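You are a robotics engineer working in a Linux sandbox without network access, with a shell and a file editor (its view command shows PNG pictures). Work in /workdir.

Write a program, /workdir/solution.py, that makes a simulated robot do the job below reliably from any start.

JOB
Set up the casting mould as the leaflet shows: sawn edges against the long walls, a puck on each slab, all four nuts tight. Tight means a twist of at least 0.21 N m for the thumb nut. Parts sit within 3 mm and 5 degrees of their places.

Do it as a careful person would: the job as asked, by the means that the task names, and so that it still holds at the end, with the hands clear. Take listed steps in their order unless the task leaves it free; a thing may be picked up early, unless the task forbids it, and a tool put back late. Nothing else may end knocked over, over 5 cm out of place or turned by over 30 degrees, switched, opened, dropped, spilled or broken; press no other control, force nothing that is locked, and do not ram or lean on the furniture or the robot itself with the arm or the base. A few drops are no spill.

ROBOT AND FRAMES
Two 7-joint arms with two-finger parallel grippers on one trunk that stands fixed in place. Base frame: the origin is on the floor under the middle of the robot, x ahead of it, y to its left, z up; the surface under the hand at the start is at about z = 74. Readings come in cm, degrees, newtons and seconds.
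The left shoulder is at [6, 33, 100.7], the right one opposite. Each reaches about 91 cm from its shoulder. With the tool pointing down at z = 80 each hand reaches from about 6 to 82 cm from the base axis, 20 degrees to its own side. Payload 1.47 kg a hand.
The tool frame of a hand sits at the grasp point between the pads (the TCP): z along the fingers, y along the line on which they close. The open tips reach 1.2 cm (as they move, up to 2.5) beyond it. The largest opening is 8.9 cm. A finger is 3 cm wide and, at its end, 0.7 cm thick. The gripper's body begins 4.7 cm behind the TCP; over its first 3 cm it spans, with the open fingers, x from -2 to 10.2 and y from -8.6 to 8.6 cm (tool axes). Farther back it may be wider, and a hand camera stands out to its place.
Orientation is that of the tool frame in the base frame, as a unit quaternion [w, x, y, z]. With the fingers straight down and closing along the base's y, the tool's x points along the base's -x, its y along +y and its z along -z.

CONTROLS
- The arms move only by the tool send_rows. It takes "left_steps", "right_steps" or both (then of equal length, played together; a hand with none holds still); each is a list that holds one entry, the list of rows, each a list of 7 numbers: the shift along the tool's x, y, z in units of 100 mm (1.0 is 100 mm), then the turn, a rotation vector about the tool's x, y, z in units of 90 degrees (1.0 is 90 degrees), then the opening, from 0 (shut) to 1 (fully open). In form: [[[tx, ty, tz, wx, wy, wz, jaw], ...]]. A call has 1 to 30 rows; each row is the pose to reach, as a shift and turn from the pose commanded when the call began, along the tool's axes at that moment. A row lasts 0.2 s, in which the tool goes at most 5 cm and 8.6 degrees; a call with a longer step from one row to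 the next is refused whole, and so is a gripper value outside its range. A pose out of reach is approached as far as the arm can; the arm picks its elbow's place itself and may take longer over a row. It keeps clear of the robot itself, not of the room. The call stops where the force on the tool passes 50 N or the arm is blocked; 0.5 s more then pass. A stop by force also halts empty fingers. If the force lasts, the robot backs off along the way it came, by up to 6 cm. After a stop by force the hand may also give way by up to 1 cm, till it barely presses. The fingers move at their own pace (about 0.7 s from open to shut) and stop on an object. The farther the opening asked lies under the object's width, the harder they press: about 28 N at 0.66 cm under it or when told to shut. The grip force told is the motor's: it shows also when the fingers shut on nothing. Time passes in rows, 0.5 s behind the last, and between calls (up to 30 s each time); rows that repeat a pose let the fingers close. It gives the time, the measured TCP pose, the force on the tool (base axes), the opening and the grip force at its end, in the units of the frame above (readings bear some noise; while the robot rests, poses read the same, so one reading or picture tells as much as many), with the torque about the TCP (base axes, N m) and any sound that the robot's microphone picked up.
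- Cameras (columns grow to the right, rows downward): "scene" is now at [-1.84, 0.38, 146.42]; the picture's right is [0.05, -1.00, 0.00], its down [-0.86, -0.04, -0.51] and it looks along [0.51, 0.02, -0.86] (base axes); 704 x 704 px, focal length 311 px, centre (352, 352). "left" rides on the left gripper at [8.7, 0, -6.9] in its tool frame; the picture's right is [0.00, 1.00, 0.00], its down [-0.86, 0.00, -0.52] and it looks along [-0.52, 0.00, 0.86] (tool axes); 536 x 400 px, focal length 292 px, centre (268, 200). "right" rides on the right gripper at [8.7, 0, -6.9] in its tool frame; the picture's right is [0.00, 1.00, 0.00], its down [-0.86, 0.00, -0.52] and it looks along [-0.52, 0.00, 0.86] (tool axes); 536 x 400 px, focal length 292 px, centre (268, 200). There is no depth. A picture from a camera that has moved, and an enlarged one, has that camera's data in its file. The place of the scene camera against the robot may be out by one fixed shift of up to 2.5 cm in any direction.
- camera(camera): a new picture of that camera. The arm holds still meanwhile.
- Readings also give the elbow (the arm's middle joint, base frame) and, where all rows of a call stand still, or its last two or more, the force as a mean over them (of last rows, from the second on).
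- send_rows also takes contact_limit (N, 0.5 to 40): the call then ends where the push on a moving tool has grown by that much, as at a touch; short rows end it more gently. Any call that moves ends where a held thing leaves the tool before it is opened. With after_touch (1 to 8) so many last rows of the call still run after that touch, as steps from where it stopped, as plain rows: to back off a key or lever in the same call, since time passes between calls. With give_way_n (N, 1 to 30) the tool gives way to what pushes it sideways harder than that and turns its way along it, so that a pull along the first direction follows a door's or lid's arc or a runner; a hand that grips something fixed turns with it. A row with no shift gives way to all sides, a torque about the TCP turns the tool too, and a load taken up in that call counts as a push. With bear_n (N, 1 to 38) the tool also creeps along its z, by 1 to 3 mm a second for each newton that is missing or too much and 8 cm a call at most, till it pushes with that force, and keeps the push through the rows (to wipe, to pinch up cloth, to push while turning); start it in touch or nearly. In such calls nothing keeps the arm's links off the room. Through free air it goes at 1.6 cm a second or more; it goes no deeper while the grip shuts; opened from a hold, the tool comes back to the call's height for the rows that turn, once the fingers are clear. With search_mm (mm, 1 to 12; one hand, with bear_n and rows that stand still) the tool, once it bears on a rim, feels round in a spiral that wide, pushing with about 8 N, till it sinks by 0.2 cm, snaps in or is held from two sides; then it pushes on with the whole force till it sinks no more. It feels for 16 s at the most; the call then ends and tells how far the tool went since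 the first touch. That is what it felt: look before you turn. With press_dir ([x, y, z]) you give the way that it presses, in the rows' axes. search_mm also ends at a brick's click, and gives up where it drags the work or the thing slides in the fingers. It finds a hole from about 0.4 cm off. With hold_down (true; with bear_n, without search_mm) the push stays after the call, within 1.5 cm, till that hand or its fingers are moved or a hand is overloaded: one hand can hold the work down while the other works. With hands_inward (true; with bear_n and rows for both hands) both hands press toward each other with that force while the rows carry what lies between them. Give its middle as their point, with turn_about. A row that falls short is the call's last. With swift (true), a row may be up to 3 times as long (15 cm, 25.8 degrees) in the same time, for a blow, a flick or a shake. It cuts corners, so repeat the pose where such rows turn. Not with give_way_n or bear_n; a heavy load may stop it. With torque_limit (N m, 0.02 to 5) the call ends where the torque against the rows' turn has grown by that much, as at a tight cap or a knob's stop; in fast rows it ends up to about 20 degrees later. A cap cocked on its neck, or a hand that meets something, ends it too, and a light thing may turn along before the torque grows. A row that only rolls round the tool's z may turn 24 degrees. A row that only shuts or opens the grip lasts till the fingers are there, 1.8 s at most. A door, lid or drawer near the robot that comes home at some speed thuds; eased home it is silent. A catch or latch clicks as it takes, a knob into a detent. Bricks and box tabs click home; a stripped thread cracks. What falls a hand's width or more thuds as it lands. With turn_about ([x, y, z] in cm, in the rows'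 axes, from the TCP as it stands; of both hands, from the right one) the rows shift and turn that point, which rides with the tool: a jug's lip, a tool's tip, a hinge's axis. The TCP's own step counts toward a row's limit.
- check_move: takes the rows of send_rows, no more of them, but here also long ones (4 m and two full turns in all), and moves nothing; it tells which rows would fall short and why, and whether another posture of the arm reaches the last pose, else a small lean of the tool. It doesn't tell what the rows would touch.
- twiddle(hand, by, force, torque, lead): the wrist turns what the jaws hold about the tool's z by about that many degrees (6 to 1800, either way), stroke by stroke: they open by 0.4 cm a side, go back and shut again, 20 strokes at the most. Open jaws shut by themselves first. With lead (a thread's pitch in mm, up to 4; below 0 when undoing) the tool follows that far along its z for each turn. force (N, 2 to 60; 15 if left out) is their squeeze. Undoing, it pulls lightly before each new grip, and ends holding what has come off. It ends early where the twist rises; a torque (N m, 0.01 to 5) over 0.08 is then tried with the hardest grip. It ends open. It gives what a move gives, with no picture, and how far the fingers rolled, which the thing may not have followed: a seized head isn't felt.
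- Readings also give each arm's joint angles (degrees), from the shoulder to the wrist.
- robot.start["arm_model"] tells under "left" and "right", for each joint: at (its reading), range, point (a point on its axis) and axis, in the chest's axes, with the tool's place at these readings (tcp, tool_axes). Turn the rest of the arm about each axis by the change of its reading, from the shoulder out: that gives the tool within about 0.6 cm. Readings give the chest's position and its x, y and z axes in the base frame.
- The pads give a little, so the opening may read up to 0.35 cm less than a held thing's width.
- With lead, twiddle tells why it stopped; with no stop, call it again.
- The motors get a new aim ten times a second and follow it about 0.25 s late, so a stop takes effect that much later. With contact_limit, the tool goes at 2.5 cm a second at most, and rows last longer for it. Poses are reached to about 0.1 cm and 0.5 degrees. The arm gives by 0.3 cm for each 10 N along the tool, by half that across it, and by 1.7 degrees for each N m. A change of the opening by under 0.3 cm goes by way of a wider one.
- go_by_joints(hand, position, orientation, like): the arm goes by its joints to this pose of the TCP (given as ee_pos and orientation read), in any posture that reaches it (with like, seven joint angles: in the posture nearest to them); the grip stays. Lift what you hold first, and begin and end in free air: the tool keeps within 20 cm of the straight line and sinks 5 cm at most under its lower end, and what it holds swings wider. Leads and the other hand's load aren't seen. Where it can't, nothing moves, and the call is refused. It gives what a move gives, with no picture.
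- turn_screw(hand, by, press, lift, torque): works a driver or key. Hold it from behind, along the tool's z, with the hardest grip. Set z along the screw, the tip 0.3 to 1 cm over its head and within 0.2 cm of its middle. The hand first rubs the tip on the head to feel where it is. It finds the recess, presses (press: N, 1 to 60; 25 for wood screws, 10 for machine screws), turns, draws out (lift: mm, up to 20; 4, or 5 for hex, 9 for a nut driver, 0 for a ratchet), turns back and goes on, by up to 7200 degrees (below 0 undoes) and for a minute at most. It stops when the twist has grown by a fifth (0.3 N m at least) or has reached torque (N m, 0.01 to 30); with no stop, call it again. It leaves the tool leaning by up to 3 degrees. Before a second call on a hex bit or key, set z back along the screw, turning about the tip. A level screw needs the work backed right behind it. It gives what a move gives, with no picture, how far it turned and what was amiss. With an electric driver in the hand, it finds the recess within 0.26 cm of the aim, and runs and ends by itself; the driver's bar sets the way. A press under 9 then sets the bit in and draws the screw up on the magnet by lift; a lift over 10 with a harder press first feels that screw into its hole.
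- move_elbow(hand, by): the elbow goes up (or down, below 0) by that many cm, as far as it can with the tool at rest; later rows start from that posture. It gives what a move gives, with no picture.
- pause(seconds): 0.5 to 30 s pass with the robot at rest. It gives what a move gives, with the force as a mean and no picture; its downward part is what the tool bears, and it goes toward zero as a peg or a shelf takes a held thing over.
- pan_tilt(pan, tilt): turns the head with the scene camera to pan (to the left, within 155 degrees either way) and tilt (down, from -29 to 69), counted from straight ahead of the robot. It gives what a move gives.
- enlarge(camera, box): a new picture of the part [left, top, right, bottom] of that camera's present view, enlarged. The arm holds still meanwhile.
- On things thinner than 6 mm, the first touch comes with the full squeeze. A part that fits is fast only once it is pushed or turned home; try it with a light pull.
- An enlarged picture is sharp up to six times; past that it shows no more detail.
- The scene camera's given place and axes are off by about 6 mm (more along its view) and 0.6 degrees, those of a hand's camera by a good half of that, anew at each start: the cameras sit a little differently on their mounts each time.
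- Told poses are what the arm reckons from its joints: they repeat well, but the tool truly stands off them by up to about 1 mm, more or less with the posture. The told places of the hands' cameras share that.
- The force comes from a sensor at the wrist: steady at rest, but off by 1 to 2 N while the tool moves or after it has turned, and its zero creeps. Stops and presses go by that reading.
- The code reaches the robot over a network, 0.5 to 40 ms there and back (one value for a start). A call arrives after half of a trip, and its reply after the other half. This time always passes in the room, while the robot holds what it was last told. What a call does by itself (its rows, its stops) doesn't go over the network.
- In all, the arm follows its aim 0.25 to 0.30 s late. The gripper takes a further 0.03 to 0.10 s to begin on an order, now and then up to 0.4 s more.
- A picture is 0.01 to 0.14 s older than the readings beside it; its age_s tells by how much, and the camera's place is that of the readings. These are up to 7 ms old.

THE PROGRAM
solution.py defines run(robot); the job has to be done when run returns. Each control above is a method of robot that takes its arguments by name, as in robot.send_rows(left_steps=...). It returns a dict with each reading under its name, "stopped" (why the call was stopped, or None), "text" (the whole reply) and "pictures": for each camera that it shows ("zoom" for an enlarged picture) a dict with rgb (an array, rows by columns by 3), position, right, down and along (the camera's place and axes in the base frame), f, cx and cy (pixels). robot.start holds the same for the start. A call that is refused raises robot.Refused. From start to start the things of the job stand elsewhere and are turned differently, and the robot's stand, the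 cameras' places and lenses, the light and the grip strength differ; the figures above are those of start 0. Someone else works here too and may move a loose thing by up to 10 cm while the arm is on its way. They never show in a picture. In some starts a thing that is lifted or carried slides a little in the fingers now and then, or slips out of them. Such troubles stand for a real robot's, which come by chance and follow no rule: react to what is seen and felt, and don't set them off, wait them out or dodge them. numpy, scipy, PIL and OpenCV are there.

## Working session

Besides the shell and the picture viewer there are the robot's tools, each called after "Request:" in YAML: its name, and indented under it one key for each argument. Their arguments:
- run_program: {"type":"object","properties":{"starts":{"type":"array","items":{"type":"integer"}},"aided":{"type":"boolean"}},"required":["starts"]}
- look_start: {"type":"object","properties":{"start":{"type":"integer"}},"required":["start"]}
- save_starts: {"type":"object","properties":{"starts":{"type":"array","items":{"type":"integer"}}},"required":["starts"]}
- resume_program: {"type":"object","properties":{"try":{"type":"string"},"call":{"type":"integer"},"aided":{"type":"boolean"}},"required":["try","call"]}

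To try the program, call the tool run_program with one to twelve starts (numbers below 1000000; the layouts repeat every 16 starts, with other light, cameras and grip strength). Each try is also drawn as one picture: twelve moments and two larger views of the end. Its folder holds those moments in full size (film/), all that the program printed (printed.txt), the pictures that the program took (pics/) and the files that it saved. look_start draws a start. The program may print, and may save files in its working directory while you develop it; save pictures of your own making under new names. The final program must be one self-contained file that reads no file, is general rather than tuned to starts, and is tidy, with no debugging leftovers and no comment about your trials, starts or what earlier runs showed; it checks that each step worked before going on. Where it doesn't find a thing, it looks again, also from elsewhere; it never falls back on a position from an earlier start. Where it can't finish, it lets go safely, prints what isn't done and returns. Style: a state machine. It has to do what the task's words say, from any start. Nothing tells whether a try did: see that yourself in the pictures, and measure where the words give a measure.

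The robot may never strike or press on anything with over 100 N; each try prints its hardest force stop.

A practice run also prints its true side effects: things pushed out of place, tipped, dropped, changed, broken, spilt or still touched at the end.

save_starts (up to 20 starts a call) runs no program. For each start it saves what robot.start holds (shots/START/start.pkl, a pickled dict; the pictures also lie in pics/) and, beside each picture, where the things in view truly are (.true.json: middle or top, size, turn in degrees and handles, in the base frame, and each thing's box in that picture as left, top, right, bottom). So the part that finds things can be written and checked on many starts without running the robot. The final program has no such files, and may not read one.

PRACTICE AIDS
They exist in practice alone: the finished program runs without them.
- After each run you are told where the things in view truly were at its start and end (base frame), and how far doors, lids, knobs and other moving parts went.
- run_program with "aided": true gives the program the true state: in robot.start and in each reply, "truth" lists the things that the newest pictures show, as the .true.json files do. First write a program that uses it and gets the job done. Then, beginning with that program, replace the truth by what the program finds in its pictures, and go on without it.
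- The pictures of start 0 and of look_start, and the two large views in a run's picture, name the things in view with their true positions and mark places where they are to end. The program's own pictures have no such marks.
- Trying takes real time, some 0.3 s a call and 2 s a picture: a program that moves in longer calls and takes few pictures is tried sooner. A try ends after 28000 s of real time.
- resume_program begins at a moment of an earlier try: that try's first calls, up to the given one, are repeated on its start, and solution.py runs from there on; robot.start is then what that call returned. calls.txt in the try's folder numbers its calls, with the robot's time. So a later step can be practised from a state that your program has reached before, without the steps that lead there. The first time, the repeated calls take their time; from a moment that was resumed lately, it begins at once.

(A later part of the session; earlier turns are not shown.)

```bash
cd /workdir && cat src/65_eyes.py src/70_hands.py src/80_job.py
```

```text
# ---------------------------------------------------------------------------
# Looking
# ---------------------------------------------------------------------------

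# Each: the spot looked at (from the board's origin, on the left), distance, facing and lean.
PLATE_VIEWS = (((0, 3), 27, -55, 55), ((-3, 0), 26, -10, 42))
KIT_VIEWS = (((-8, 43), 32, -5, 31), ((-6, 30), 28, -50, 42), ((-19, 30), 27, -25, 20), ((-18, 10), 27, -10, 31))
ZOOM_STRIPS = ((-25, 25), (15, 62), (-58, -15))


class Eyes:
    def __init__(self, rig, bench):
        self.rig, self.bench = rig, bench
        self.calibrated, self.surveys = False, 0

    def look_at(self, arm, target, distance, facing, lean):
        """A picture of the target from as near this side and slant as the arm comes with ease, or None."""
        obstacles, poses, costs = self.bench.obstacles(), [], []
        for swerve, dip in itertools.product(range(-70, 71, 10), range(-30, 31, 5)):
            T = tool_pose((0, 0, 0), facing + swerve, lean + dip)
            poses.append(shift(target - apply(T @ HAND_CAMERA, distance * Z)) @ T)
            costs.append(abs(swerve) / 30 + abs(dip) / 10)
        free = (poses[k] for (k,) in ranked(arm.kinematics.strain(poses) + costs)
                if arm.load().moved(poses[k]).gap(obstacles, 4) > 3.5)
        for T in itertools.islice(free, 3):
            if self.rig.posture_for(arm, T, obstacles) is not None:
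                self.rig.travel(arm, T, obstacles)
                return self.rig.snap(arm.camera)
        return None

    def zoom_on(self, body, *ranges):
        return self.rig.zoom(apply(body.T, list(itertools.product(*ranges))))

    def find_mould(self):
        """Finds plate, board and leaflet roughly, with the head's camera."""
        rig, bench = self.rig, self.bench
        for pan, tilt in ((0, 50), (0, 40), (15, 55), (-15, 55)):
            rig.call("pan_tilt", pan=pan, tilt=tilt)
            score, T = spot_plate([rig.snap(rig.head)])
            if score > 0.15:
                plate, board = Body(BASE_PLATE, T), Body(KIT_BOARD, raised(T, BOARD_TOP - PLATE_TOP))
                balance_colours([rig.overview], plate)
                leaflet = find_leaflet(self.zoom_on(board, (10, 32), (-28, 28), (-2, 26)), plate, board)
                if leaflet:
                    bench.plate, bench.board, bench.leaflet = plate, board, leaflet
                    return
        raise Trouble("the base plate and the leaflet were not found")

    def tour(self):
        """Pictures of the whole kit: from the head, and from the hands over the plate and over the parts."""
        rig, board = self.rig, self.bench.board
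        swerve = (0, 20, -20)[self.surveys % 3]
        self.surveys += 1
        zooms = [self.zoom_on(board, (-27, 14), strip, (-1, 4)) for strip in ZOOM_STRIPS]
        of_plate, of_kit = [], []
        for arm in rig.arms:
            for views, wanted in ((of_kit, KIT_VIEWS), (of_plate, PLATE_VIEWS)):
                for (x, y), distance, facing, lean in wanted:
                    target = apply(board.T, (x, y * arm.side, 1.7))
                    views += filter(None, [self.look_at(arm, target, distance, (facing + swerve) * arm.side, lean)])
            rig.park(arm, self.bench.obstacles())
        return zooms, of_plate, of_kit

    def first_calibration(self, zooms, of_plate, of_kit):
        bench, views = self.bench, zooms + of_plate + of_kit
        plate, seen_at = bench.plate, bench.plate.p
        plate.T = spot_plate(of_plate)[1]
        for stages in (ROUGH + FINE[:1], FINE):
            calibrate(of_plate, plate, stages=stages)
        bench.board.T = raised(plate.T, BOARD_TOP - plate.p[2])
        align_head(zooms[0], seen_at, plate, bench.board)
        balance_colours(views, plate)
        marks = []
        for shape in (LONG_WALL, *SLABS, BAR):
            marks += find(views, shape, bench.scenery() + marks, self.kit_area(), KIT[shape])
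        for stages in (((0.5, False), (0.3, False)), FINE):
            calibrate(views, plate, marks, stages)
        bench.board.T = raised(plate.T, BOARD_TOP - plate.p[2])
        bench.leaflet = find_leaflet(self.zoom_on(bench.board, (10, 32), (-28, 28), (-2, 26)), plate, bench.board) or bench.leaflet
        self.calibrated = True

    def kit_area(self):
        middle = self.bench.board.p[:2]
        return middle + [-28, -56], middle + [18, 66], PLATE_TOP + (2.5 if self.surveys < 2 else 8)

    def survey(self):
        """Finds all parts anew."""
        bench = self.bench
        zooms, of_plate, of_kit = self.tour()
        if self.calibrated:
            self.check_mould(zooms[:1] + of_plate)
        else:
            self.first_calibration(zooms, of_plate, of_kit)
        bench.parts = bench.assembly()[1:]
        for shape, count in KIT.items():
            missing = count - sum(b.shape is shape for b in bench.parts)
            if missing:
                bench.parts += find(zooms + of_plate + of_kit, shape, bench.scenery(), self.kit_area(), missing)
        for body in bench.loose_parts():
            bench.settle(body)

    def follow_mould(self, views, point=None):
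        """Measures again where the plate stands with all that is on it. Returns the agreement."""
        bench = self.bench
        spread = [0.5, 0.5, 0.001, 0.001, 0.001, 2] if point is None else [0.3, 0.3, 0.001, 0.001, 0.001, 0.3]
        return track(views, bench.assembly(), spread, shift(bench.plate.p if point is None else point), bench.scenery(), 0.6)

    def check_mould(self, views):
        self.follow_mould(views)

    def confirm(self, view, body):
        """Measures a part that should lie about where it is known to. Returns the agreement."""
        flat = apart(levelled(body.T), body.T)[1] < 0.5
        upright = flat and abs(body.T[2, 2]) > 0.5
        spread = [0.6, 0.6, 0.02, 0.1, 0.1, 0.01 if body.shape.round and upright else 5] if flat else [0.4, 0.4, 0.1, 3, 3, 5]
        return track([view], [body], spread, shift(body.p), self.bench.scenery())

    def inspect(self, arm, body):
        """Looks closely, from three sides, for a part near where it was. Tells whether it was found."""
        bench, towards = self.bench, heading(-arm.inward(body.p))
        distance = 19 + body.shape.half[0] / 2
        views = [self.look_at(arm, body.p, distance, towards + swerve, lean) for swerve, lean in ((-50, 55), (0, 15), (50, 55))]
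        reach = body.shape.half[0] + 12
        found = find(list(filter(None, views)), body.shape, bench.scenery(body),
                     (body.p[:2] - reach, body.p[:2] + reach, max(body.p[2], PLATE_TOP) + 4), 1)
        if found:
            body.T, body.score = found[0].T, found[0].score
            bench.settle(body)
        return bool(found)

    def measure_grip(self, view, arm):
        """Measures how the part sits between the pads. Returns the agreement."""
        body = arm.held
        askew = 3 if body.shape in SLABS else 0.01 if body.shape.round else 0.5
        score = track([view], [body], [0.5, 0.05, 0.3, 0.7, 4, askew], arm.T @ shift(0, 0, 1.5), self.bench.scenery())
        arm.take(body)
        return score

# ---------------------------------------------------------------------------
# Handling
# ---------------------------------------------------------------------------

class Hands:
    def __init__(self, rig, bench, eyes, planner):
        self.rig, self.bench, self.eyes, self.planner = rig, bench, eyes, planner

    def feel(self, arm, goal, limit=4.0, step=0.3):
        """Goes slowly to the goal, or till the hand touches something. Returns the way that is left."""
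        self.rig.play({arm: line(arm.T, goal, step, 3)}, contact_limit=limit)
        return apart(arm.T, goal)[0]

    def stand_off(self, carry):
        """Brings the open hand to where it can look at the part and then go straight in."""
        arm, rig = carry.arm, self.rig
        if not rig.other(arm).held:
            rig.park(rig.other(arm), self.bench.obstacles())
        arm.jaw = FULL_GAP
        rig.travel(arm, backed(carry.pick.tool, STANDOFF), self.bench.obstacles(), self.planner.can_carry(carry))

    def grasp(self, hold, body):
        arm, rig = hold.arm, self.rig
        body.T = body.T @ hold.flip
        tool = body.T @ hold.grip
        arm.jaw = hold.opening
        rig.drive({arm: line(arm.T, backed(tool, 3.5), 0.8)})
        if abs(arm.gap - hold.opening) > 0.3:
            rig.set_jaw(arm, hold.opening)
        left = self.feel(arm, tool)
        if left > 0.45:
            raise Trouble(f"the fingers met something beside the {body.shape.name}")
        if left > 0.1:
            rig.move(arm, backed(arm.T, 0.25))
        rig.set_jaw(arm, 0)
        if not -0.55 < arm.gap - hold.width < 0.4:
            raise Trouble(f"the {body.shape.name} is not squarely between the pads")
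        planned = inv(hold.grip)
        arm.held, arm.grip = body, shift((apply(inv(arm.T), body.p) - planned[:3, 3]) * [1, 0, 1]) @ planned
        arm.width = arm.gap

    def check_hold(self, arm):
        if arm.gap < arm.width - 0.5:
            raise Trouble(f"the {arm.held.shape.name} slipped out of the fingers")

    def bring(self, arm, goal, onward):
        self.rig.travel(arm, goal, self.bench.obstacles(arm.held), onward)
        self.check_hold(arm)

    def lift(self, arm, height=1.5):
        if self.feel(arm, raised(arm.T, height), 15, 0.5) > 0.4:
            raise Trouble(f"the {arm.held.shape.name} does not come up")
        self.check_hold(arm)

    def release(self, arm, opening):
        """Lets go, draws back and opens wide."""
        arm.held = None
        self.rig.set_jaw(arm, max(opening, arm.gap + 0.5))
        self.withdraw(arm)

    def withdraw(self, arm):
        self.rig.play({arm: [backed(arm.T, d) for d in (0.4, 1, 1.8, 2.8, 4, 5.5, 6.6, STANDOFF)]})
        if gripper(FULL_GAP).moved(arm.T).gap(self.bench.obstacles()) < 0.8:
            self.rig.move(arm, raised(arm.T, 3), 1.5)
        self.rig.set_jaw(arm, FULL_GAP)

    def lower(self, arm, T, entry):
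        """Lowers the held part, hovering over the pose T, onto it. Returns the height at which it came to rest."""
        def tool(height):
            return raised(T, height) @ inv(arm.grip)

        if entry and self.feel(arm, tool(entry - 0.5), 2.5, 0.1) > 0.2:
            return arm.held.p[2] - T[2, 3]
        for _ in range(4):
            if arm.held.p[2] - T[2, 3] > 0.6:
                self.feel(arm, tool(0.4), 7, 0.35)
                self.check_hold(arm)
            if arm.held.p[2] - T[2, 3] < 0.6:
                self.feel(arm, tool(-0.25), 3, 0.1)
                break
        return arm.held.p[2] - T[2, 3]

    def place(self, hold, slot):
        """Lines the held part up with its place by sight and lowers it there."""
        arm, rig, bench = hold.arm, self.rig, self.bench
        offset = inv(hold.site.origin) @ hold.part
        hover = hover_over(hold)
        aside = unit(hover[:3, 1] * [1, 1, 0])
        aside *= 0 if slot.shape is PUCK else 2.5 * np.sign(aside @ (bench.plate.p - hold.part[:3, 3] + arm.inward(bench.plate.p)))
        if slot.shape in SLABS:
            aside = 0 * aside
        lookout = raised(shift(aside) @ hover, 0.5)
        for height in (0, 1, 2, 3):
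            if arm.load().moved(raised(lookout, height)).gap(bench.obstacles(arm.held)) > 0.9:
                break
        lookout = raised(lookout, height)
        for attempt, nudge in enumerate(((0, 0), (0, 0), (0, 0.09), (0, -0.09), (0.1, 0), (-0.1, 0))):
            if attempt < 2:
                self.bring(arm, lookout, anywhere)
                view = rig.snap(arm.camera)
                self.eyes.follow_mould([view], hold.part[:3, 3])
                self.eyes.measure_grip(view, arm)
            T = bench.pose_of(slot) @ shift(*nudge, 0) @ offset
            goal = raised(T, slot.entry + 0.4) @ inv(arm.grip)
            if attempt < 2:
                over = pose(goal[:3, :3], np.r_[goal[:2, 3], max(goal[2, 3], arm.T[2, 3])])
                rig.drive({arm: line(arm.T, over, 1.0, 3) + line(over, goal, 0.6)})
            rig.move(arm, goal)
            height = self.lower(arm, T, slot.entry)
            if height < 0.3:
                return
            self.lift(arm, slot.entry + 0.5 - height)
        raise Trouble(f"the {slot.name} does not go in")

    def set_down(self, hold):
        arm = hold.arm
        self.bring(arm, hover_over(hold), self.planner.can_put(hold))
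        self.eyes.measure_grip(self.rig.snap(arm.camera), arm)
        self.rig.drive({arm: line(arm.T, raised(hold.part, min(hold.site.entry, 3)) @ inv(arm.grip), 1.0, 3)})
        if self.lower(arm, hold.part, 0) > 0.6:
            raise Trouble(f"something is under the {arm.held.shape.name}")

    def push_home(self, slot):
        rig, bench, slab = self.rig, self.bench, slot.body
        arm, high, start, end, onward = self.planner.push(slot)
        rig.park(rig.other(arm), bench.obstacles())
        rig.set_jaw(arm, 0)
        rig.travel(arm, high, bench.obstacles(), onward)
        if self.feel(arm, start) > 0.3:
            raise Trouble(f"the fingers don't get behind the {slot.name}")
        way = unit(end[:3, 3] - start[:3, 3])
        self.feel(arm, shift(-1.0 * way) @ end, 4, 0.3)
        self.feel(arm, end, 3, 0.07)
        slab.T = bench.pose_of(slot)
        eased = shift(-0.5 * way) @ arm.T
        rig.drive({arm: line(arm.T, eased, 0.25) + line(eased, raised(eased, WALL_HEIGHT + 3), 1.3)})
        rig.set_jaw(arm, FULL_GAP)
        view = rig.snap(arm.camera)
        self.eyes.follow_mould([view], slab.p)
        self.eyes.confirm(view, slab)

# ---------------------------------------------------------------------------
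# The job, as a state machine: each state does one step, checks it and returns the next state
# ---------------------------------------------------------------------------

MOST_TROUBLES = 3


class Job:
    def __init__(self, robot):
        self.rig, self.bench = Rig(robot), Bench()
        self.eyes, self.planner = Eyes(self.rig, self.bench), Planner(self.rig, self.bench)
        self.hands = Hands(self.rig, self.bench, self.eyes, self.planner)
        self.slot = self.body = self.plan = self.target = None
        self.troubles = 0

    def run(self):
        state = self.begin
        while state:
            state = self.step(state)

    def step(self, state):
        try:
            return state()
        except Trouble as trouble:
            print(f"Trouble: {trouble}")
            self.troubles += 1
            return self.recover if self.troubles < MOST_TROUBLES else None

    def begin(self):
        for arm in self.rig.arms:
            self.rig.park(arm, self.bench.obstacles())
        if not self.bench.plate:
            self.eyes.find_mould()
        return self.survey

    def survey(self):
        self.eyes.survey()
        return self.choose

    def choose(self):
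        self.slot = next((slot for slot in self.bench.slots if not slot.done), None)
        if not self.slot:
            return None
        self.body, self.plan, self.target = self.planner.plan(self.slot)
        return self.approach

    def approach(self):
        carry, body = self.plan[0], self.body
        self.hands.stand_off(carry)
        before = body.T
        score = self.eyes.confirm(self.rig.snap(carry.arm.camera), body)
        distance, degrees = apart(before, body.T)
        if score > LIKELY and distance < 0.7 and degrees < 8:
            return self.pick
        body.T = before
        if not self.eyes.inspect(carry.arm, body):
            raise Trouble(f"the {body.shape.name} is not where it was")
        return self.choose

    def pick(self):
        carry = self.plan[0]
        self.eyes.follow_mould([self.eyes.zoom_on(self.bench.plate, (-11, 11), (-17, 17), (-2, 7))])
        self.hands.grasp(carry.pick, self.body)
        self.hands.lift(carry.arm)
        return self.deliver

    def deliver(self):
        site = self.plan[0].put.site
        return self.hand_over if site.aloft else self.fit_in if site.origin is not None else self.set_down

    def hand_over(self):
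        give, carry = self.plan.pop(0).put, self.plan[0]
        self.hands.bring(give.arm, give.tool, self.planner.can_put(give))
        self.eyes.measure_grip(self.rig.snap(give.arm.camera), give.arm)
        self.hands.stand_off(carry)
        seen = Body(self.body.shape, self.body.T)
        track([self.rig.snap(carry.arm.camera)], [seen], [0.15] * 3 + [1] * 3, seen.T, [])
        self.hands.grasp(carry.pick, seen)
        carry.arm.held = self.body
        self.hands.release(give.arm, give.opening)
        self.rig.park(give.arm, self.bench.obstacles())
        return self.deliver

    def set_down(self):
        put = self.plan.pop(0).put
        self.hands.set_down(put)
        self.hands.release(put.arm, put.opening)
        self.body.T = put.part
        self.eyes.confirm(self.rig.snap(put.arm.camera), self.body)
        return self.carry_two_handed if put.site is self.target else self.choose

    def fit_in(self):
        put, slot, body = self.plan.pop(0).put, self.slot, self.body
        self.hands.place(put, slot)
        self.hands.release(put.arm, put.opening)
        body.T = levelled(raised(body.T, self.bench.pose_of(slot)[2, 3] - body.p[2]))
        self.eyes.confirm(self.rig.snap(put.arm.camera), body)
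        slot.body = body
        if slot.shape in SLABS:
            return self.push_home
        slot.done = True
        return self.choose

    def push_home(self):
        self.hands.push_home(self.slot)
        self.slot.done = True
        return self.choose

    def carry_two_handed(self):
        return None

    def recover(self):
        return None


def run(robot):
    Job(robot).run()
```

```bash
cd /workdir && cat dev/build.py dev/x_trace.py dev/x_job.py dev/x_stop.py dev/env.py dev/fits.py dev/t19.py dev/e1.py dev/e2.py dev/tr; ls runs runs/010 runs/010/* | head -80
```

```text
import sys,glob,pickle
# python3 dev/build.py final | [RUN:CALL] [extra files...]
a=sys.argv[1:];pre=[];D='/workdir/'
if a and ':' in a[0]:
    run,call=a.pop(0).split(':');f=open(glob.glob(f'{D}runs/{run}/states.pkl')[0],'rb')
    while True:
        d=pickle.load(f)
        if d['call']==int(call): break
    print('resume',d['state']);pre=['RESUME='+repr(pickle.dumps(d))]
files=[] if a==['final'] else [D+'dev/x_trace.py',D+'dev/x_job.py']+a
rd=lambda F:[open(f).read().strip('\n') for f in F]
s='\n\n\n'.join(rd(sorted(glob.glob(D+'src/[0-9]*.py')))+pre+rd(files))+'\n'
compile(s,'solution.py','exec')
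open(D+'solution.py','w').write(s);print(len(s.split('\n')),'lines')
import pickle,time,sys,io,builtins
np.set_printoptions(precision=2,suppress=True,linewidth=200)
_tr=open('trace.txt','w');_n=[0,0.0];_views=open('views.pkl','wb');_nv=[0]
def note(*a):
    builtins.print(f'#{_n[0]} {_n[1]:.0f}s',*a,file=_tr);_tr.flush()
def print(*a):
    builtins.print(*a);note('PRINT',*a)
_call=Rig.call
def _traced(self,control,**kw):
    _n[0]+=1
    try: r=_call(self,control,**kw)
    except Trouble as e: note('REFUSED',e);raise
    _n[1]=r.get('time_s',_n[1])
    if control in('camera','enlarge'): return r
    opts={k:v for k,v in kw.items() if not k.endswith('steps') and k not in('position','orientation','like')}
    extra=[l for l in r['text'].split('\n') if not l.startswith(('left_','right_','left joints','right joints','chest','head','time','stops so'))]
    for a in self.arms:
        if a.name+'_steps' in kw or kw.get('hand')==a.name:
            st=kw.get(a.name+'_steps')
            note('  >',a.name[0],control if not st else f'{len(st[0])}r',opts or '','p',a.T[:3,3],'z',a.T[:3,2],'f',a.force,'t',a.torque,'gap',a.gap,a.squeeze,'q',a.joints.round().astype(int),*extra)
    return r
Rig.call=_traced
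_view_of=Rig.view_of
def _kept(self,picture,camera):
    v=_view_of(self,picture,camera);v.n=_nv[0];_nv[0]+=1;note('  > view',v.n,camera.name)
    pickle.dump(dict(png=cv2.imencode('.jpg',v.raw[...,::-1],[cv2.IMWRITE_JPEG_QUALITY,97,cv2.IMWRITE_JPEG_SAMPLING_FACTOR,cv2.IMWRITE_JPEG_SAMPLING_FACTOR_444])[1],told=v.told,f=v.f,centre=v.centre,cam=camera.name,blockers=(v.blockers.T,v.blockers.half,v.blockers.round),mount=camera.mount.copy(),balance=camera.balance.copy(),call=_n[0],tools={a.name:(a.T,a.gap,a.joints) for a in self.arms}),_views);_views.flush()
    return v
Rig.view_of=_kept
def _v(T): return to_vector(T).round(2)
_track=track
def track(views,bodies,spread,frame,scenery,*a,**k):
    T0=bodies[0].T;s=_track(views,bodies,spread,frame,scenery,*a,**k)
    note('  track',bodies[0].shape.name,len(bodies),'v',[v.n for v in views],f'{s:.2f}','d',_v(inv(frame)@bodies[0].T@inv(T0)@frame))
    pickle.dump(dict(views=[v.n for v in views],bodies=[(b.shape.name,b.T) for b in bodies],T0=T0,scenery=[(b.shape.name,b.T) for b in scenery if b not in bodies],spread=spread,frame=frame,call=_n[0],cams={v.camera.name:(v.camera.mount.copy(),v.camera.balance.copy()) for v in views}),_fits);_fits.flush()
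    return s
_fits=open('fits.pkl','wb');_states=open('states.pkl','wb');_t0=time.time()
def _desc(c):
    f=lambda h:f"{'A' if h.site.aloft else ''}{heading(h.tool[:3,0]):.0f}/{angle(h.tool[:3,2],-Z):.0f}"
    return f"{c.arm.name[0]}:{f(c.pick)}>{f(c.put)} s{c.pick.grip[0,3]:.0f} ${c.cost:.1f}"
_step=Job.step
def _stepped(self,state):
    b=self.bench
    note('STATE',state.__name__,self.slot.name if self.slot else '',f'wall {time.time()-_t0:.0f} cpu {time.process_time():.0f}',*(map(_desc,self.plan) if state.__name__=='approach' else ()))
    if b.plate:
        ix=lambda x:b.parts.index(x) if x in b.parts else None
        pickle.dump(dict(call=_n[0],state=state.__name__,fixed=[x.T for x in (b.plate,b.board,b.leaflet)],parts=[(x.shape.name,x.T,x.score) for x in b.parts],slots=[(ix(s.body),s.done) for s in b.slots],slot=b.slots.index(self.slot) if self.slot else None,body=ix(self.body),
          cams=[(c.mount.copy(),c.balance.copy()) for c in (self.rig.head,self.rig.left.camera,self.rig.right.camera)],arms=[(a.jaw,ix(a.held),a.grip) for a in self.rig.arms],start={k:self.rig.robot.start[k] for k in('arm_model','chest position')}),_states);_states.flush()
    r=_step(self,state)
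    if state.__name__=='survey':
        note('plate',_v(b.plate.T),'leaf',_v(b.leaflet.T))
        for x in b.loose_parts(): note('   ',x.shape.name,f'{x.score:.2f}',x.p.round(1),f'yaw {heading(x.T[:3,0]):.0f} tilt {angle(x.T[:3,2],Z):.0f}')
    return r
Job.step=_stepped
if 'RESUME' in globals():
    def run(robot):
        d=pickle.loads(RESUME);_n[0]=d['call']
        for k,v in d['start'].items(): robot.start[k]=v
        j=Job(robot);b=j.bench;S={s.name:s for s in KIT}
        b.plate,b.board,b.leaflet=[Body(s,T) for s,T in zip((BASE_PLATE,KIT_BOARD,LEAFLET),d['fixed'])]
        b.parts=[Body(S[n],T) for n,T,_ in d['parts']];g=lambda i:None if i is None else b.parts[i]
        for s,(i,dn) in zip(b.slots,d['slots']): s.body,s.done=g(i),dn
        j.slot=None if d['slot'] is None else b.slots[d['slot']];j.body=g(d['body'])
        for c,(m,bl) in zip((j.rig.head,j.rig.left.camera,j.rig.right.camera),d['cams']): c.mount[:]=m;c.balance=bl
        for a,(jw,i,gr) in zip(j.rig.arms,d['arms']): a.jaw,a.held,a.grip,a.width=jw,g(i),gr,a.gap
        j.eyes.calibrated=True;j.eyes.surveys=1;j.rig.snap(j.rig.head)
        if 'experiment' in globals(): return experiment(j)
        state=getattr(j,d['state'])
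        while state: state=j.step(state)
_choose=Job.choose
def choose(self):
    if all(s.done for s in self.bench.slots[:15]): return None
    return _choose(self)
Job.choose=choose
from common import *
import sys,time
for _f in sorted(glob.glob('/workdir/src/[0-9]*.py')): exec(compile(open(_f).read(),_f,'exec'))
np.set_printoptions(precision=3,suppress=True,linewidth=170)
def draw(v,outs,sc=2,tol=.7):
    im=cv2.resize(v.raw,None,fx=sc,fy=sc,interpolation=cv2.INTER_CUBIC)
    for o in outs:
        if o.view is not v or not len(o.points): continue
        m,w,_=o.misfit()
        for p,f,e in zip(v.project(w),o.found,m):
            c=(0,255,0) if f and abs(e)<tol else ((255,0,0) if e>0 else (0,255,255)) if f else (255,0,255)
            cv2.circle(im,tuple(np.round(((p+.5)*sc-.5)*8).astype(int)),8,c,-1,cv2.LINE_AA,3)
    return im
def read_views(run,learnt=False):
    f=open(glob.glob(f'/workdir/runs/{run}/views.pkl')[0],'rb');V=[];cams={n:Camera(n) for n in ('left','right','scene')}
    while True:
        try: d=pickle.load(f)
        except Exception: break
        T=d['told'] if d['cam']=='scene' else d['tools'][d['cam']][0]@HAND_CAMERA;c=cams[d['cam']]
        v=View(dict(rgb=cv2.imdecode(d['png'],1)[...,::-1].copy(),position=T[:3,3],right=T[:3,0],down=T[:3,1],along=T[:3,2],f=d['f'],cx=d['centre'][0]+.5,cy=d['centre'][1]+.5),c,Solids(arrays=d['blockers']))
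        if learnt: c.mount[:]=d['mount'];c.balance[:]=d['balance']
        v.tools=d['tools'];v.n=len(V);V.append(v)
    return V,cams
NAMES={'long mould wall':LONG_WALL,'short mould wall':SHORT_WALL,'red live-edge slab':RED_SLAB,'yellow live-edge slab':YELLOW_SLAB,'hold-down puck':PUCK,'clamp bar':BAR,'thumb nut':NUT}
def truth(start):
    out=[]
    for f in glob.glob(f'/workdir/shots/{start%16}/pics/*.true.json'):
        for t in json.load(open(f))['things']:
            if not any(np.allclose(t['centre'],o['centre']) for o in out): t['shape']=NAMES[t['name']];out.append(t)
    return out
def survey_run(k): return f'00[789]_start{k}'
CENTRE={0:(51,-3),1:(76,7),3:(76,7),8:(76,7),2:(71,7),4:(71,7),5:(71,-3),7:(71,-3),6:(76,2),9:(76,-3),15:(76,-3),10:(71,-8),11:(71,2),12:(66,-8),13:(66,12),14:(66,-3)}
def calibrated(k):
    V,cams=read_views(survey_run(k));P,B,C,O=pickle.load(open('/workdir/dev/cal.pkl','rb'))[k]
    for n,(m,b) in C.items(): cams[n].mount[:]=m;cams[n].balance=b
    for v,o in zip(V,O): v.own[:]=o
    return V,cams,Body(BASE_PLATE,P),Body(KIT_BOARD,B)
BYNAME={s.name:s for s in list(KIT)+[BASE_PLATE,KIT_BOARD]}
def crops(V,b,sc,n=5,size=300,mask=False):
    ims=[];others=Solids.joined([c.solids() for c in sc if c is not b])
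    for v in best_views(V,b,sc,n):
        o=Outline(v,b,others).search(.1);px=v.project(apply(b.T,b.shape.corners));c=(px.min(0)+px.max(0))/2;w=np.ptp(px,axis=0).max()*.6+8;s=size/2/w
        M=np.array([[s,0,size/2-s*c[0]],[0,s,size/2-s*c[1]]]);im=cv2.warpAffine(v.raw,M,(size,size),flags=cv2.INTER_CUBIC)
        if mask: im=cv2.warpAffine((255*np.dstack([v.mask(b.shape.colour)]*3)).astype(np.uint8),M,(size,size))
        for p,f in zip(o.pixels,o.found): cv2.circle(im,tuple(((p*s+M[:,2])*8).astype(int)),7,(0,255,0) if f else (255,0,255),-1,cv2.LINE_AA,3)
        ims.append(im)
    return ims+[np.zeros((size,size,3),np.uint8)]*(n-len(ims))
exec(open('/workdir/dev/plan.py').read())
# fits.py RUN view[,view..] : draws the recorded fits
exec(open('/workdir/dev/env.py').read())
BYNAME.update({'table':TABLE,'leaflet':LEAFLET})
def records(run,name):
    f=open(glob.glob(f'/workdir/runs/{run}/{name}.pkl')[0],'rb');R=[]
    while True:
        try: R.append(pickle.load(f))
        except Exception: return R
def get_views(run,ns):
    D=records(run,'views');cams={n:Camera(n) for n in ('left','right','scene')};V=[]
    for n in ns:
        d=D[n];T=d['told'];c=cams[d['cam']];c.mount[:]=d['mount'];c.balance[:]=d['balance']
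        v=View(dict(rgb=cv2.imdecode(d['png'],1)[...,::-1].copy(),position=T[:3,3],right=T[:3,0],down=T[:3,1],along=T[:3,2],f=d['f'],cx=d['centre'][0]+.5,cy=d['centre'][1]+.5),c,Solids(arrays=d['blockers']));v.tools=d['tools'];v.n=n;V.append(v)
    return V
mk=lambda L:[Body(BYNAME[n],T) for n,T in L]
if __name__=='__main__':
    ims=[];a=sys.argv[1:];sc=float(os.environ.get('S',1.3))
    for run,ns in zip(a[::2],a[1::2]):
        F=records(run,'fits')
        for v in get_views(run,[int(x) for x in ns.split(',')]):
            outs=[];R=[r for r in F if v.n in r['views']]
            for r in R[-2:]:
                if 'own' in r: v.own[:]=r['own'][r['views'].index(v.n)]
                B=mk(r['bodies']);S=B+mk(r['scenery'])
                outs+=[Outline(v,b,Solids.joined([c.solids() for c in S if c is not b])).search(.08) for b in B]
            im=draw(v,[] if os.environ.get('RAW') else outs,sc*400/v.size[1]);cv2.putText(im,f'{run} {v.n}',(3,14),0,.5,(255,255,0));ims.append(im)
    sheet(ims,min(len(ims),int(os.environ.get('C',2))))
exec(open('env.py').read())
from multiprocessing import Pool
R=pickle.load(open('found.pkl','rb'))
class FakeRobot: start=pickle.load(open('../shots/0/start.pkl','rb'))
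def setup(k):
    B=[Body(BYNAME[n],T) for n,T in R[k+16]];b=Bench();b.plate,b.board,b.parts=B[0],B[1],B[2:];b.leaflet=Body(LEAFLET,shift(b.plate.p[0]+14.6,b.plate.p[1],74))
    for x in b.parts: b.settle(x)
    rig=Rig(FakeRobot)
    for a in rig.arms: a.T=a.rest;a.joints=a.kinematics.joints(a.rest)
    return rig,b,Planner(rig,b)
def desc(c):
    f=lambda h:f"{'A' if h.site.aloft else ''}{heading(h.tool[:3,0]):.0f}/{angle(h.tool[:3,2],-Z):.0f}"
    return f"{c.arm.name[0]}:{f(c.pick)}>{f(c.put)} s{c.pick.grip[0,3]:.0f} ${c.cost:.1f}"
def one(k):
    rig,b,P=setup(k);out=[];t0=time.time()
    for i,slot in enumerate(b.slots):
        if not b.loose_parts(slot.shape): body=Body(slot.shape,b.plate.T@slot.T);b.parts.append(body);slot.body=body;continue
        for step in range(4):
            t=time.time()
            try: body,plan,target=P.plan(slot)
            except Trouble as e: out.append(f'[{i} FAIL]');body=b.loose_parts(slot.shape)[0];break
            if len(plan)>1 or plan[0].cost>3.5 or len(sys.argv)==2: out.append(f'[{i} '+' + '.join(map(desc,plan))+f' {time.time()-t:.0f}s]')
            if plan[-1].put.site is target: break
            body.T=plan[-1].put.part
        body.T=b.plate.T@slot.T;slot.body=body
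    print(k,f'{time.time()-t0:.0f}s',*out,flush=True)
if __name__=='__main__': Pool(2).map(one,[int(a) for a in sys.argv[1:]] or range(16),1)
def experiment(j):
    rig,b=j.rig,j.bench;a=rig.left;T0=a.T;C=T0
    def go(d,rep=0,n=1):
        nonlocal C
        G=shift(*d)@T0;P=[between(C,G,(k+1)/n) for k in range(n)]+[G]*rep
        rig.call('send_rows',left_steps=[[(to_vector(inv(C)@T)/[10,10,10,90,90,90]).tolist()+[1] for T in P]]);C=G
        e=a.T[:3,3]-G[:3,3];r=rotvec(a.T@inv(G));rig.call('pause',seconds=.5);note('ERR',d,rep,e,r,'after',a.T[:3,3]-G[:3,3],rotvec(a.T@inv(G)))
    for d,rep,n in (((0,0,0),0,1),((-2.5,0,0),0,3),((-2.5,0,1),0,1),((-2.4,0,1),0,1),((-2.5,0,1),0,1),((-2.5,.1,1),0,1),((0,0,0),2,3),((0,2.5,0),2,3),((0,0,0),0,3)): go(d,rep,n)
    w=j.body;H={}
    for arm in rig.arms:
        s=arm.side;T=tool_pose((0,0,0),heading(b.plate.T[:3,0]),33)@turn(X,-s*33)
        H[arm]=shift(w.p+[0,s*14.5,.3]-apply(T,(0,s*PAD_THICKNESS,tip_reach(0))))@T
        rig.set_jaw(arm,0)
        rig.travel(arm,shift(0,s*1.0,3)@H[arm],b.obstacles())
    V=[rig.snap(x.camera) for x in rig.arms]
    rig.play({x:line(x.T,shift(0,x.side*.5,0)@H[x],.8) for x in rig.arms})
    for kw in (dict(hands_inward=True,bear_n=12),):
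        rig.play({x:[x.T]*5 for x in rig.arms},**kw)
        rig.call('pause',seconds=1);note('F',rig.left.force,rig.right.force,[x.T[:3,3]-H[x][:3,3] for x in rig.arms])
        rig.play({x:line(x.T,raised(x.T,6.5),1) for x in rig.arms},**kw)
        rig.call('pause',seconds=1);note('F',rig.left.force,rig.right.force,[x.T[:3,3]-H[x][:3,3] for x in rig.arms])
        rig.play({x:line(x.T,shift(10,0,0)@x.T,1.5) for x in rig.arms},**kw)
        w.T=shift(10,0,6.5)@w.T
        V=[rig.snap(x.camera) for x in rig.arms]+[j.eyes.zoom_on(b.plate,(-11, 11), (-17, 17), (-2, 9))]
        j.eyes.follow_mould(V[:2]);track(V[:2],[w],[.5,.5,.5,5,5,3],shift(w.p),b.scenery())
        G=min((raised(b.pose_of(j.slot),6)@f for f in LONG_WALL.flips),key=lambda T:apart(T,w.T)[1]);D=G@inv(w.T)
        rig.play({x:line(x.T,D@x.T,.8,3) for x in rig.arms},**kw);w.T=G
        V=[rig.snap(x.camera) for x in rig.arms];track(V[:2],[w],[.5,.5,.5,5,5,3],shift(w.p),b.scenery())
        rig.play({x:line(x.T,raised(x.T,-.8),.2) for x in rig.arms},**kw)
        rig.play({x:line(x.T,raised(x.T,-.6),.2) for x in rig.arms},contact_limit=4,**kw)
        rig.play({x:line(x.T,raised(x.T,-4.8),.4) for x in rig.arms},contact_limit=6,**kw)
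        V=[rig.snap(x.camera) for x in rig.arms]
def experiment(j):
    rig,b=j.rig,j.bench
    j.slot=slot=b.slots[17];slot.T=shift(-7.4,6.25,3.4+1.1);slot.entry=2.1
    j.body,j.plan,j.target=j.planner.plan(slot);note(*map(_desc,j.plan))
    j.approach();j.pick();put=j.plan[0].put;arm=put.arm
    j.hands.bring(arm,shift(0,0,.8)@hover_over(put)@shift(0,2.5,0),anywhere);rig.call('pause',seconds=.5)
    v=rig.snap(arm.camera);j.eyes.follow_mould([v],put.part[:3,3]);j.eyes.measure_grip(v,arm)
    T=b.pose_of(slot)@put.flip;tool=lambda h:raised(T,h)@inv(arm.grip);c=T[:3,3]
    rig.play({arm:line(arm.T,tool(2.5),.8)+[tool(2.5)]*2})
    rig.play({arm:[tool(h) for h in np.arange(2.5,1.3,-.07)]},contact_limit=3)
    note('H',arm.held.p-c)
    T0=arm.T
    for k in range(10):
        S=arm.T
        r=rig.play({arm:[turned_about(raised(S,-.125*a/360),c,Z,-a) for a in np.arange(8,97,8)]},torque_limit=.3)
        note('H',arm.held.p-c,'turned',apart(S,arm.T)[1])
        if r: break
        nut=arm.held;arm.held=None;rig.set_jaw(arm,4.2);S=arm.T
        track([rig.snap(arm.camera)],[nut],[.02,.02,.3,1,1,.01],shift(nut.p),b.scenery());note('SEEN',nut.p-c)
        rig.play({arm:[turned_about(S,c,Z,a) for a in np.arange(24,97,24)]},swift=True)
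        rig.set_jaw(arm,0);arm.held=nut
        if k==3:
            for i in range(3):
                r=rig.call('twiddle',hand=arm.name,by=1800,lead=1.25,torque=.3);note(r['text'][-600:])
                track([rig.snap(arm.camera)],[nut],[.02,.02,.3,1,1,.01],shift(nut.p),b.scenery());note('SEEN',nut.p-c)
                if nut.p[2]-c[2]<.08: break
            break
_rg=round_grips
def round_grips(s):
    return [g for g in _rg(s) if abs(g[0][2,2])>.99]
#!/bin/bash
# tr RUN from to
awk -v a=$2 -v b=$3 '{n=substr($1,2)+0; if(n>=a&&n<=b)print}' /workdir/runs/$1/trace.txt | sed -E "s/ z \[[^]]*\]//; s/\{'contact_limit': ([0-9.]*)\}/L\1/; s/ +/ /g; s/\[ /[/g; s/-0\. /0 /g; s/ 0\. / 0 /g" | { if [ -z "$4" ]; then sed -E 's/ q \[[^]]*\]//'; else cat; fi; } | cut -c1-${W:-170}
runs:
002_start0
003_start1
003_start2
003_start3
003_start4
003_start5
003_start6
004_start0
005_start0
006_start17
006_start20
007_start17
008_start16
008_start18
008_start19
008_start20
008_start21
008_start22
008_start23
008_start24
008_start25
008_start26
008_start27
008_start28
009_start29
009_start30
009_start31
010_start0
010_start1
010_start13
011_start1
012_start0ls: cannot access 'runs/010': No such file or directory
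ls: cannot access 'runs/010/*': No such file or directory
```

View /workdir/start0/pics/000_scene.png

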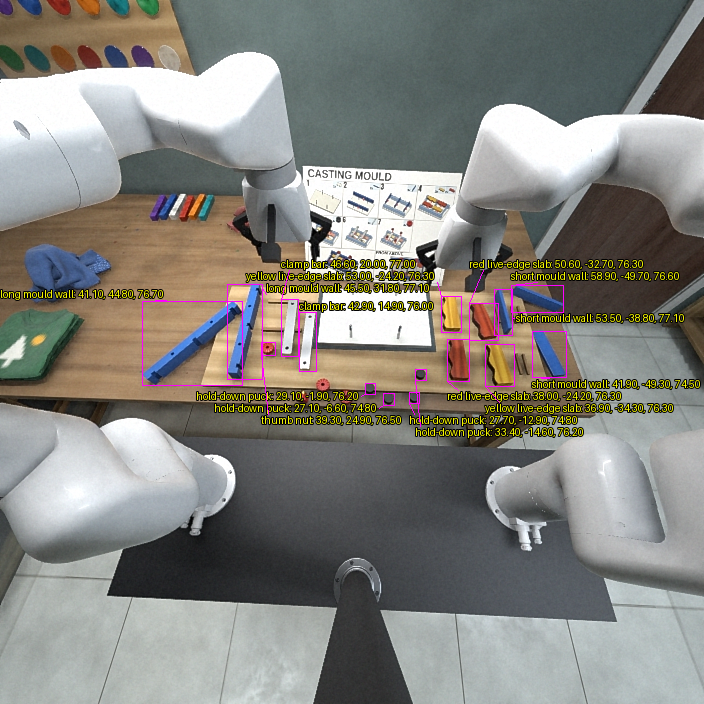

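```bash
cd /workdir && grep -v "  >" runs/010_start13/trace.txt | cut -c1-170 | tail -75; echo; grep -v "  >" runs/010_start0/trace.txt | cut -c1-170 | tail -32
```

```text
#0 0s STATE begin  wall 0 cpu 1
#7 10s STATE survey  wall 17 cpu 2
#53 79s plate [65.99 12.   77.15  0.01 -0.    0.02] leaf [81.15 15.09 74.    0.    0.   -1.68]
#53 79s     long wall 0.90 [60.5 46.9 77.1] yaw -0 tilt 180
#53 79s     long wall 0.84 [60.5 52.6 77.1] yaw 0 tilt 180
#53 79s     short wall 0.87 [ 60.9 -35.8  76.4] yaw 43 tilt 6
#53 79s     short wall 0.85 [ 52.5 -26.   77.1] yaw 0 tilt 0
#53 79s     short wall 0.84 [ 68.6 -23.8  77.1] yaw 0 tilt 0
#53 79s     red slab 0.93 [53.  -9.2 76.3] yaw -0 tilt 0
#53 79s     red slab 0.83 [ 68.  -16.7  76.3] yaw -0 tilt 0
#53 79s     yellow slab 0.83 [ 53.  -16.7  76.3] yaw -0 tilt 0
#53 79s     yellow slab 0.82 [71.7 -8.5 76.3] yaw 18 tilt 0
#53 79s     clamp bar 0.90 [66.  34.5 77. ] yaw 0 tilt 0
#53 79s     clamp bar 0.88 [66.  40.5 77. ] yaw 0 tilt 0
#53 79s     thumb nut 0.97 [51.7 21.5 76.5] yaw 0 tilt 0
#53 79s     thumb nut 0.95 [49.  34.2 76.5] yaw -0 tilt 0
#53 79s     thumb nut 0.80 [42.6 36.7 75.3] yaw -127 tilt 17
#53 79s     thumb nut 0.76 [42.7 20.  75.5] yaw -106 tilt 60
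#53 79s     puck 0.88 [44.3 13.6 76.2] yaw 0 tilt 0
#53 79s     puck 0.85 [44.1  7.4 76.2] yaw -0 tilt 0
#53 79s     puck 0.83 [41.3 -6.6 75.2] yaw 102 tilt 91
#53 79s     puck 0.77 [53.9  3.5 76.2] yaw -0 tilt 0
#53 79s STATE choose  wall 175 cpu 31
#53 79s STATE approach far long wall wall 175 cpu 31 l:0/15>-90/15 s0 $0.9
#56 111s   track long wall 1 v [18] 0.98 d [-0.03 -0.09 -0.02  0.01  0.05 -0.1 ]
#56 111s STATE pick far long wall wall 190 cpu 31
#57 111s   track base plate 1 v [19] 0.99 d [-0.01 -0.    0.    0.    0.   -0.  ]
#62 119s STATE deliver far long wall wall 204 cpu 32
#62 119s STATE fit_in far long wall wall 204 cpu 32
#64 124s   track base plate 1 v [20] 0.96 d [ 0.01 -0.02  0.   -0.    0.    0.01]
#64 124s   track long wall 1 v [20] 0.98 d [-0.01 -0.   -0.05 -0.1   0.32  0.03]
#74 140s   track long wall 1 v [21] 0.97 d [ 0.   -0.03 -0.   -0.04 -0.    0.01]
#74 140s STATE choose far long wall wall 251 cpu 32
#74 140s STATE approach near long wall wall 251 cpu 32 l:-0/0>90/0 s0 $0.2
#78 144s   track long wall 1 v [22] 0.94 d [-0.05 -0.09  0.01  0.01  0.14 -0.1 ]
#78 144s STATE pick near long wall wall 258 cpu 32
#79 144s   track base plate 2 v [23] 0.97 d [-0.03  0.02 -0.   -0.    0.   -0.02]
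#83 152s STATE deliver near long wall wall 273 cpu 32
#83 152s STATE fit_in near long wall wall 273 cpu 32
#85 156s   track base plate 2 v [24] 0.76 d [-0.   -0.02  0.    0.   -0.   -0.03]
#85 156s   track long wall 1 v [24] 0.96 d [-0.02 -0.01 -0.03 -0.09 -0.43 -0.02]
#94 171s   track long wall 1 v [25] 0.98 d [-0.   -0.   -0.01 -0.04  0.01  0.11]
#94 171s STATE choose near long wall wall 324 cpu 32
#94 171s STATE approach left short wall wall 324 cpu 33 l:0/28>-0/28 s-2 $1.0
#98 176s   track short wall 1 v [26] 0.78 d [-0.03  0.05 -0.01  0.    0.01 -0.71]
#98 176s STATE pick left short wall wall 331 cpu 33
#99 176s   track base plate 3 v [27] 0.00 d [-0. -0.  0.  0.  0.  0.]
#103 183s STATE deliver left short wall wall 345 cpu 33
#103 183s STATE fit_in left short wall wall 345 cpu 33
#105 188s   track base plate 3 v [28] 0.93 d [ 0.03  0.02  0.   -0.    0.   -0.02]
#105 188s   track short wall 1 v [28] 0.77 d [-0.06 -0.    0.35  0.    1.85  0.  ]
#115 202s   track base plate 3 v [29] 0.75 d [-0.01  0.02  0.   -0.   -0.   -0.05]
#115 202s   track short wall 1 v [29] 0.78 d [ 0.36  0.01  0.16  0.06 -5.19 -0.03]
#151 252s PRINT Trouble: the left short wall does not go in
#151 252s STATE recover left short wall wall 547 cpu 34

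#51 78s     puck 0.76 [27.1 -6.6 74.8] yaw 0 tilt 0
#51 78s STATE choose  wall 158 cpu 26
#51 78s STATE approach far long wall wall 158 cpu 26 l:-0/0>-90/0 s0 $0.2
#54 105s   track long wall 1 v [18] 0.94 d [ 0.   -0.02  0.01  0.    0.17  0.02]
#54 105s STATE pick far long wall wall 175 cpu 26
#55 105s   track base plate 1 v [19] 0.98 d [ 0. -0.  0. -0. -0. -0.]
#59 112s STATE deliver far long wall wall 186 cpu 26
#59 112s STATE fit_in far long wall wall 186 cpu 26
#61 117s   track base plate 1 v [20] 0.98 d [0.03 0.08 0.   0.   0.   0.14]
#61 117s   track long wall 1 v [20] 0.97 d [-0.01 -0.01 -0.06 -0.04  0.16 -0.  ]
#70 132s   track long wall 1 v [21] 0.99 d [-0.03  0.06  0.01 -0.02 -0.01  0.04]
#70 132s STATE choose far long wall wall 227 cpu 27
#70 132s STATE approach near long wall wall 227 cpu 27 l:142/5>-90/0 s0 $0.2
#74 140s   track long wall 1 v [22] 0.99 d [ 0.08 -0.   -0.04 -0.44 -0.42  0.07]
#74 140s STATE pick near long wall wall 237 cpu 27
#75 140s   track base plate 2 v [23] 0.96 d [-0.04 -0.07  0.   -0.   -0.   -0.1 ]
#79 147s STATE deliver near long wall wall 250 cpu 27
#79 147s STATE fit_in near long wall wall 250 cpu 27
#82 157s   track base plate 2 v [24] 0.96 d [ 0.05 -0.06  0.   -0.   -0.    0.17]
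#82 157s   track long wall 1 v [24] 0.98 d [ 0.02  0.01 -0.09  0.04  0.62  0.05]
#88 163s   track base plate 2 v [25] 0.91 d [ 0.08  0.08  0.    0.   -0.   -0.01]
#88 163s   track long wall 1 v [25] 0.98 d [ 0. -0. -0. -0. -0. -0.]
#100 181s   track long wall 1 v [26] 0.96 d [-0.03 -0.04  0.02  0.03  0.01  0.01]
#100 181s STATE choose near long wall wall 332 cpu 28
#100 181s STATE approach left short wall wall 448 cpu 143 r:69/23>A-105/90 s2 $0.8 l:A-62/90>0/28 s-2 $0.8
#106 221s   track short wall 1 v [27] 0.90 d [-0.04  0.11 -0.03  0.83  0.09  0.58]
#106 221s STATE pick left short wall wall 488 cpu 143
#107 221s   track base plate 3 v [28] 0.95 d [-0.1  -0.04 -0.   -0.    0.   -0.09]
#111 228s STATE deliver left short wall wall 500 cpu 143
#111 228s STATE hand_over left short wall wall 500 cpu 143
#113 239s PRINT Trouble: a move fell short
#113 239s STATE recover left short wall wall 520 cpu 143
```

```bash
cd /workdir && cat dev/t8.py dev/t12.py dev/plan.py dev/t17.py dev/common.py; ls dev
```

```text
exec(open('env.py').read())
from multiprocessing import Pool
def one(k):
    V,cams=read_views(survey_run(k));t=time.time()
    H=[V[i] for i in (7,8,12,13) if i<len(V)]
    s0,T0=spot_plate(V[:1]);s,T=spot_plate(H)
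    plate=Body(BASE_PLATE,T)
    calibrate(H,plate,stages=ROUGH+FINE[:1]);calibrate(H,plate)
    balance_colours(V,plate)
    board=Body(KIT_BOARD,shift(*plate.p[:2],BOARD_TOP))
    align_head(V[2],T0[:3,3],plate,board)
    balance_colours(V,plate)
    print(k,to_vector(plate.T)[[0,1,2,5]],cams['scene'].mount,*[c.balance[::2] for c in cams.values()])
    return k,(plate.T,board.T,{n:(c.mount,c.balance) for n,c in cams.items()},[v.own for v in V])
if __name__=='__main__':
    np.set_printoptions(precision=2)
    pickle.dump(dict(Pool(2).map(one,range(16,32))),open('cal.pkl','wb'))
exec(open('env.py').read())
from multiprocessing import Pool
def one(k):
    V,cams,plate,board=calibrated(k);V=V[1:4]+V[5:];sc=[plate,board];t=time.time();out=[]
    area=(plate.p[:2]+[-28,-56],plate.p[:2]+[16,64],79.5)
    for rnd in range(2):
        for s,n in KIT.items():
            m=n-sum(b.shape is s for b in sc)
            if m and (rnd or s in (LONG_WALL,BAR)+SLABS): sc+=find(V,s,sc,area,m)
        if not rnd:
            calibrate(V,plate,sc[2:],((.5,False),(.3,False)));calibrate(V,plate,sc[2:])
            sc=sc[:2]+[b for b in sc[2:] if b.score>.75]
    for s,n in KIT.items():
        F=[b for b in sc if b.shape is s]
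        T=[x for x in truth(k) if x['shape'] is s];o=[]
        for b in F:
            d=min([np.linalg.norm(b.p-x['centre']) for x in T]+[9]);x=min(T,key=lambda x:np.linalg.norm(b.p-x['centre']))
            tl=angle(b.T[:3,2],Z);tt=x['tilt']
            if s not in(NUT,)+SLABS: tl=min(tl,180-tl);tt=min(tt,180-tt)
            o.append(f'{100*b.score:.0f}'+(f'(t{tl:.0f})' if d>2 and s is NUT else f'[d{d:.2f} t{tl:.0f}/{tt}]' if d>.2 or abs(tl-tt)>4 else ''))
        out.append(s.name[:2]+' '+' '.join(o)+' MISSING'*(n-len(F)))
    print(k,f'{time.time()-t:.0f}s',' | '.join(out),flush=True)
    return k,[(b.shape.name,b.T) for b in sc]
if __name__=='__main__':
    K=[int(a) for a in sys.argv[1:]] or range(16,32)
    R=dict(Pool(2).map(one,K))
    if len(K)==16: pickle.dump(R,open('found.pkl','wb'))
COL={'blue':(60,110,220),'red':(210,60,40),'yellow':(230,190,40),'steel':(170,170,170),'dark':(40,40,40),'white':(245,245,245),None:(190,150,100),'black':(0,0,0)}
def plan(bodies,box=(20,100,-65,65),s=4,hulls=(),label=''):
    x0,x1,y0,y1=box;im=np.full((int((x1-x0)*s),int((y1-y0)*s),3),(150,115,75),np.uint8)
    px=lambda p:np.c_[(y1-p[:,1])*s,(x1-p[:,0])*s].round().astype(np.int32)
    items=[(b.solids().subset([i]),COL[b.shape.colour]) for b in bodies for i in range(len(b.shape.solids.T))]
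    items+=[(h.solids.subset([i]),(20,160,60)) for h in hulls for i in range(len(h.solids.T))]
    for so,c in sorted(items,key=lambda t:t[0].corners()[:,2].max()):
        h=cv2.convexHull(px(so.corners()));cv2.fillConvexPoly(im,h,c);cv2.polylines(im,[h],True,tuple(int(.6*k) for k in c),1)
    cv2.putText(im,label,(3,14),0,.5,(255,255,255))
    return im
exec(open('env.py').read())
R=pickle.load(open('found.pkl','rb'));ims=[]
for k in range(16,32):
    B=[Body(BYNAME[n],T) for n,T in R[k]];c=B[1].p
    ims.append(plan(B,(c[0]-30,c[0]+20,c[1]-58,c[1]+62),4,label=f'{k-16} {c[0]:.0f},{c[1]:.0f} yaw {heading(B[0].T[:3,0]):.0f}'))
sheet(ims,3)
import numpy as np, json, glob, os
from PIL import Image
def load(p):
    p=p.replace('.png','').replace('.json','')
    c=json.load(open(p+'.json'))
    for k in ('position','right','down','along'): c[k]=np.array(c[k],float)
    c['rgb']=np.array(Image.open(p+'.png').convert('RGB'))
    return c
def ray(c,u,v):
    d=c['along']+c['right']*(u-c['cx'])/c['f']+c['down']*(v-c['cy'])/c['f']
    return d/np.linalg.norm(d)
def onz(c,u,v,z):
    d=ray(c,u,v); return c['position']+d*(z-c['position'][2])/d[2]
def tri(obs):
    A=np.zeros((3,3));b=np.zeros(3)
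    for c,u,v in obs:
        d=ray(c,u,v);M=np.eye(3)-np.outer(d,d);A+=M;b+=M@c['position']
    return np.linalg.solve(A,b)
def proj(c,P):
    q=np.asarray(P,float)-c['position']
    z=q@c['along']
    return np.stack([c['cx']+c['f']*(q@c['right'])/z,c['cy']+c['f']*(q@c['down'])/z],-1)
import cv2,pickle
def ortho(c,T,ur,vr,s=40,gamma=1,grid=1):
    """picture on the plane z=0 of T; u to right, v down"""
    u,v=np.meshgrid(np.arange(ur[0],ur[1],1/s),np.arange(vr[0],vr[1],1/s))
    P=np.stack([u,v,0*u],-1)@T[:3,:3].T+T[:3,3]
    m=(proj(c,P)-.5).astype(np.float32)
    im=cv2.remap(c['rgb'],m[...,0],m[...,1],cv2.INTER_CUBIC)
    im=(255*(im/255.)**gamma).astype(np.uint8);o=im.copy()
    if grid:
        for a in np.arange(np.ceil(ur[0]),ur[1],grid): x=int((a-ur[0])*s);cv2.line(o,(x,0),(x,o.shape[0]),(0,255,0),1);cv2.putText(im,f'{a:g}',(x+1,10),0,.35,(255,255,0))
        for a in np.arange(np.ceil(vr[0]),vr[1],grid): y=int((a-vr[0])*s);cv2.line(o,(0,y),(o.shape[1],y),(0,255,0),1);cv2.putText(im,f'{a:g}',(1,y-1),0,.35,(255,255,0))
    return cv2.addWeighted(im,.8,o,.2,0)
def sheet(ims,cols,out='/workdir/m.png'):
    h=max(i.shape[0] for i in ims);w=max(i.shape[1] for i in ims)
    W=np.zeros((h*((len(ims)+cols-1)//cols),w*cols,3),np.uint8)
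    for k,i in enumerate(ims): W[k//cols*h:k//cols*h+i.shape[0],k%cols*w:k%cols*w+i.shape[1]]=i if i.ndim==3 else i[...,None]
    Image.fromarray(W).save(out)
b.txt
build.py
cal.pkl
col.py
common.py
e1.py
e2.py
env.py
fits.py
found.pkl
mont.py
plan.py
shapefit.py
t1.py
t10.py
t10b.py
t11.py
t12.py
t13.py
t14.py
t15.py
t16.py
t17.py
t18.py
t19.py
t2.py
t20.py
t3.py
t4.py
t5.py
t6.py
t7.py
t8.py
t9.py
tr
x_collect.py
x_job.py
x_stop.py
x_trace.py
xarm.py
xlib.py
```

```bash
cd /workdir && export OMP_NUM_THREADS=1 OPENBLAS_NUM_THREADS=1 && S=1.25 python3 dev/fits.py 010_start13 26,28,29,20
```

```text
(no output)
```

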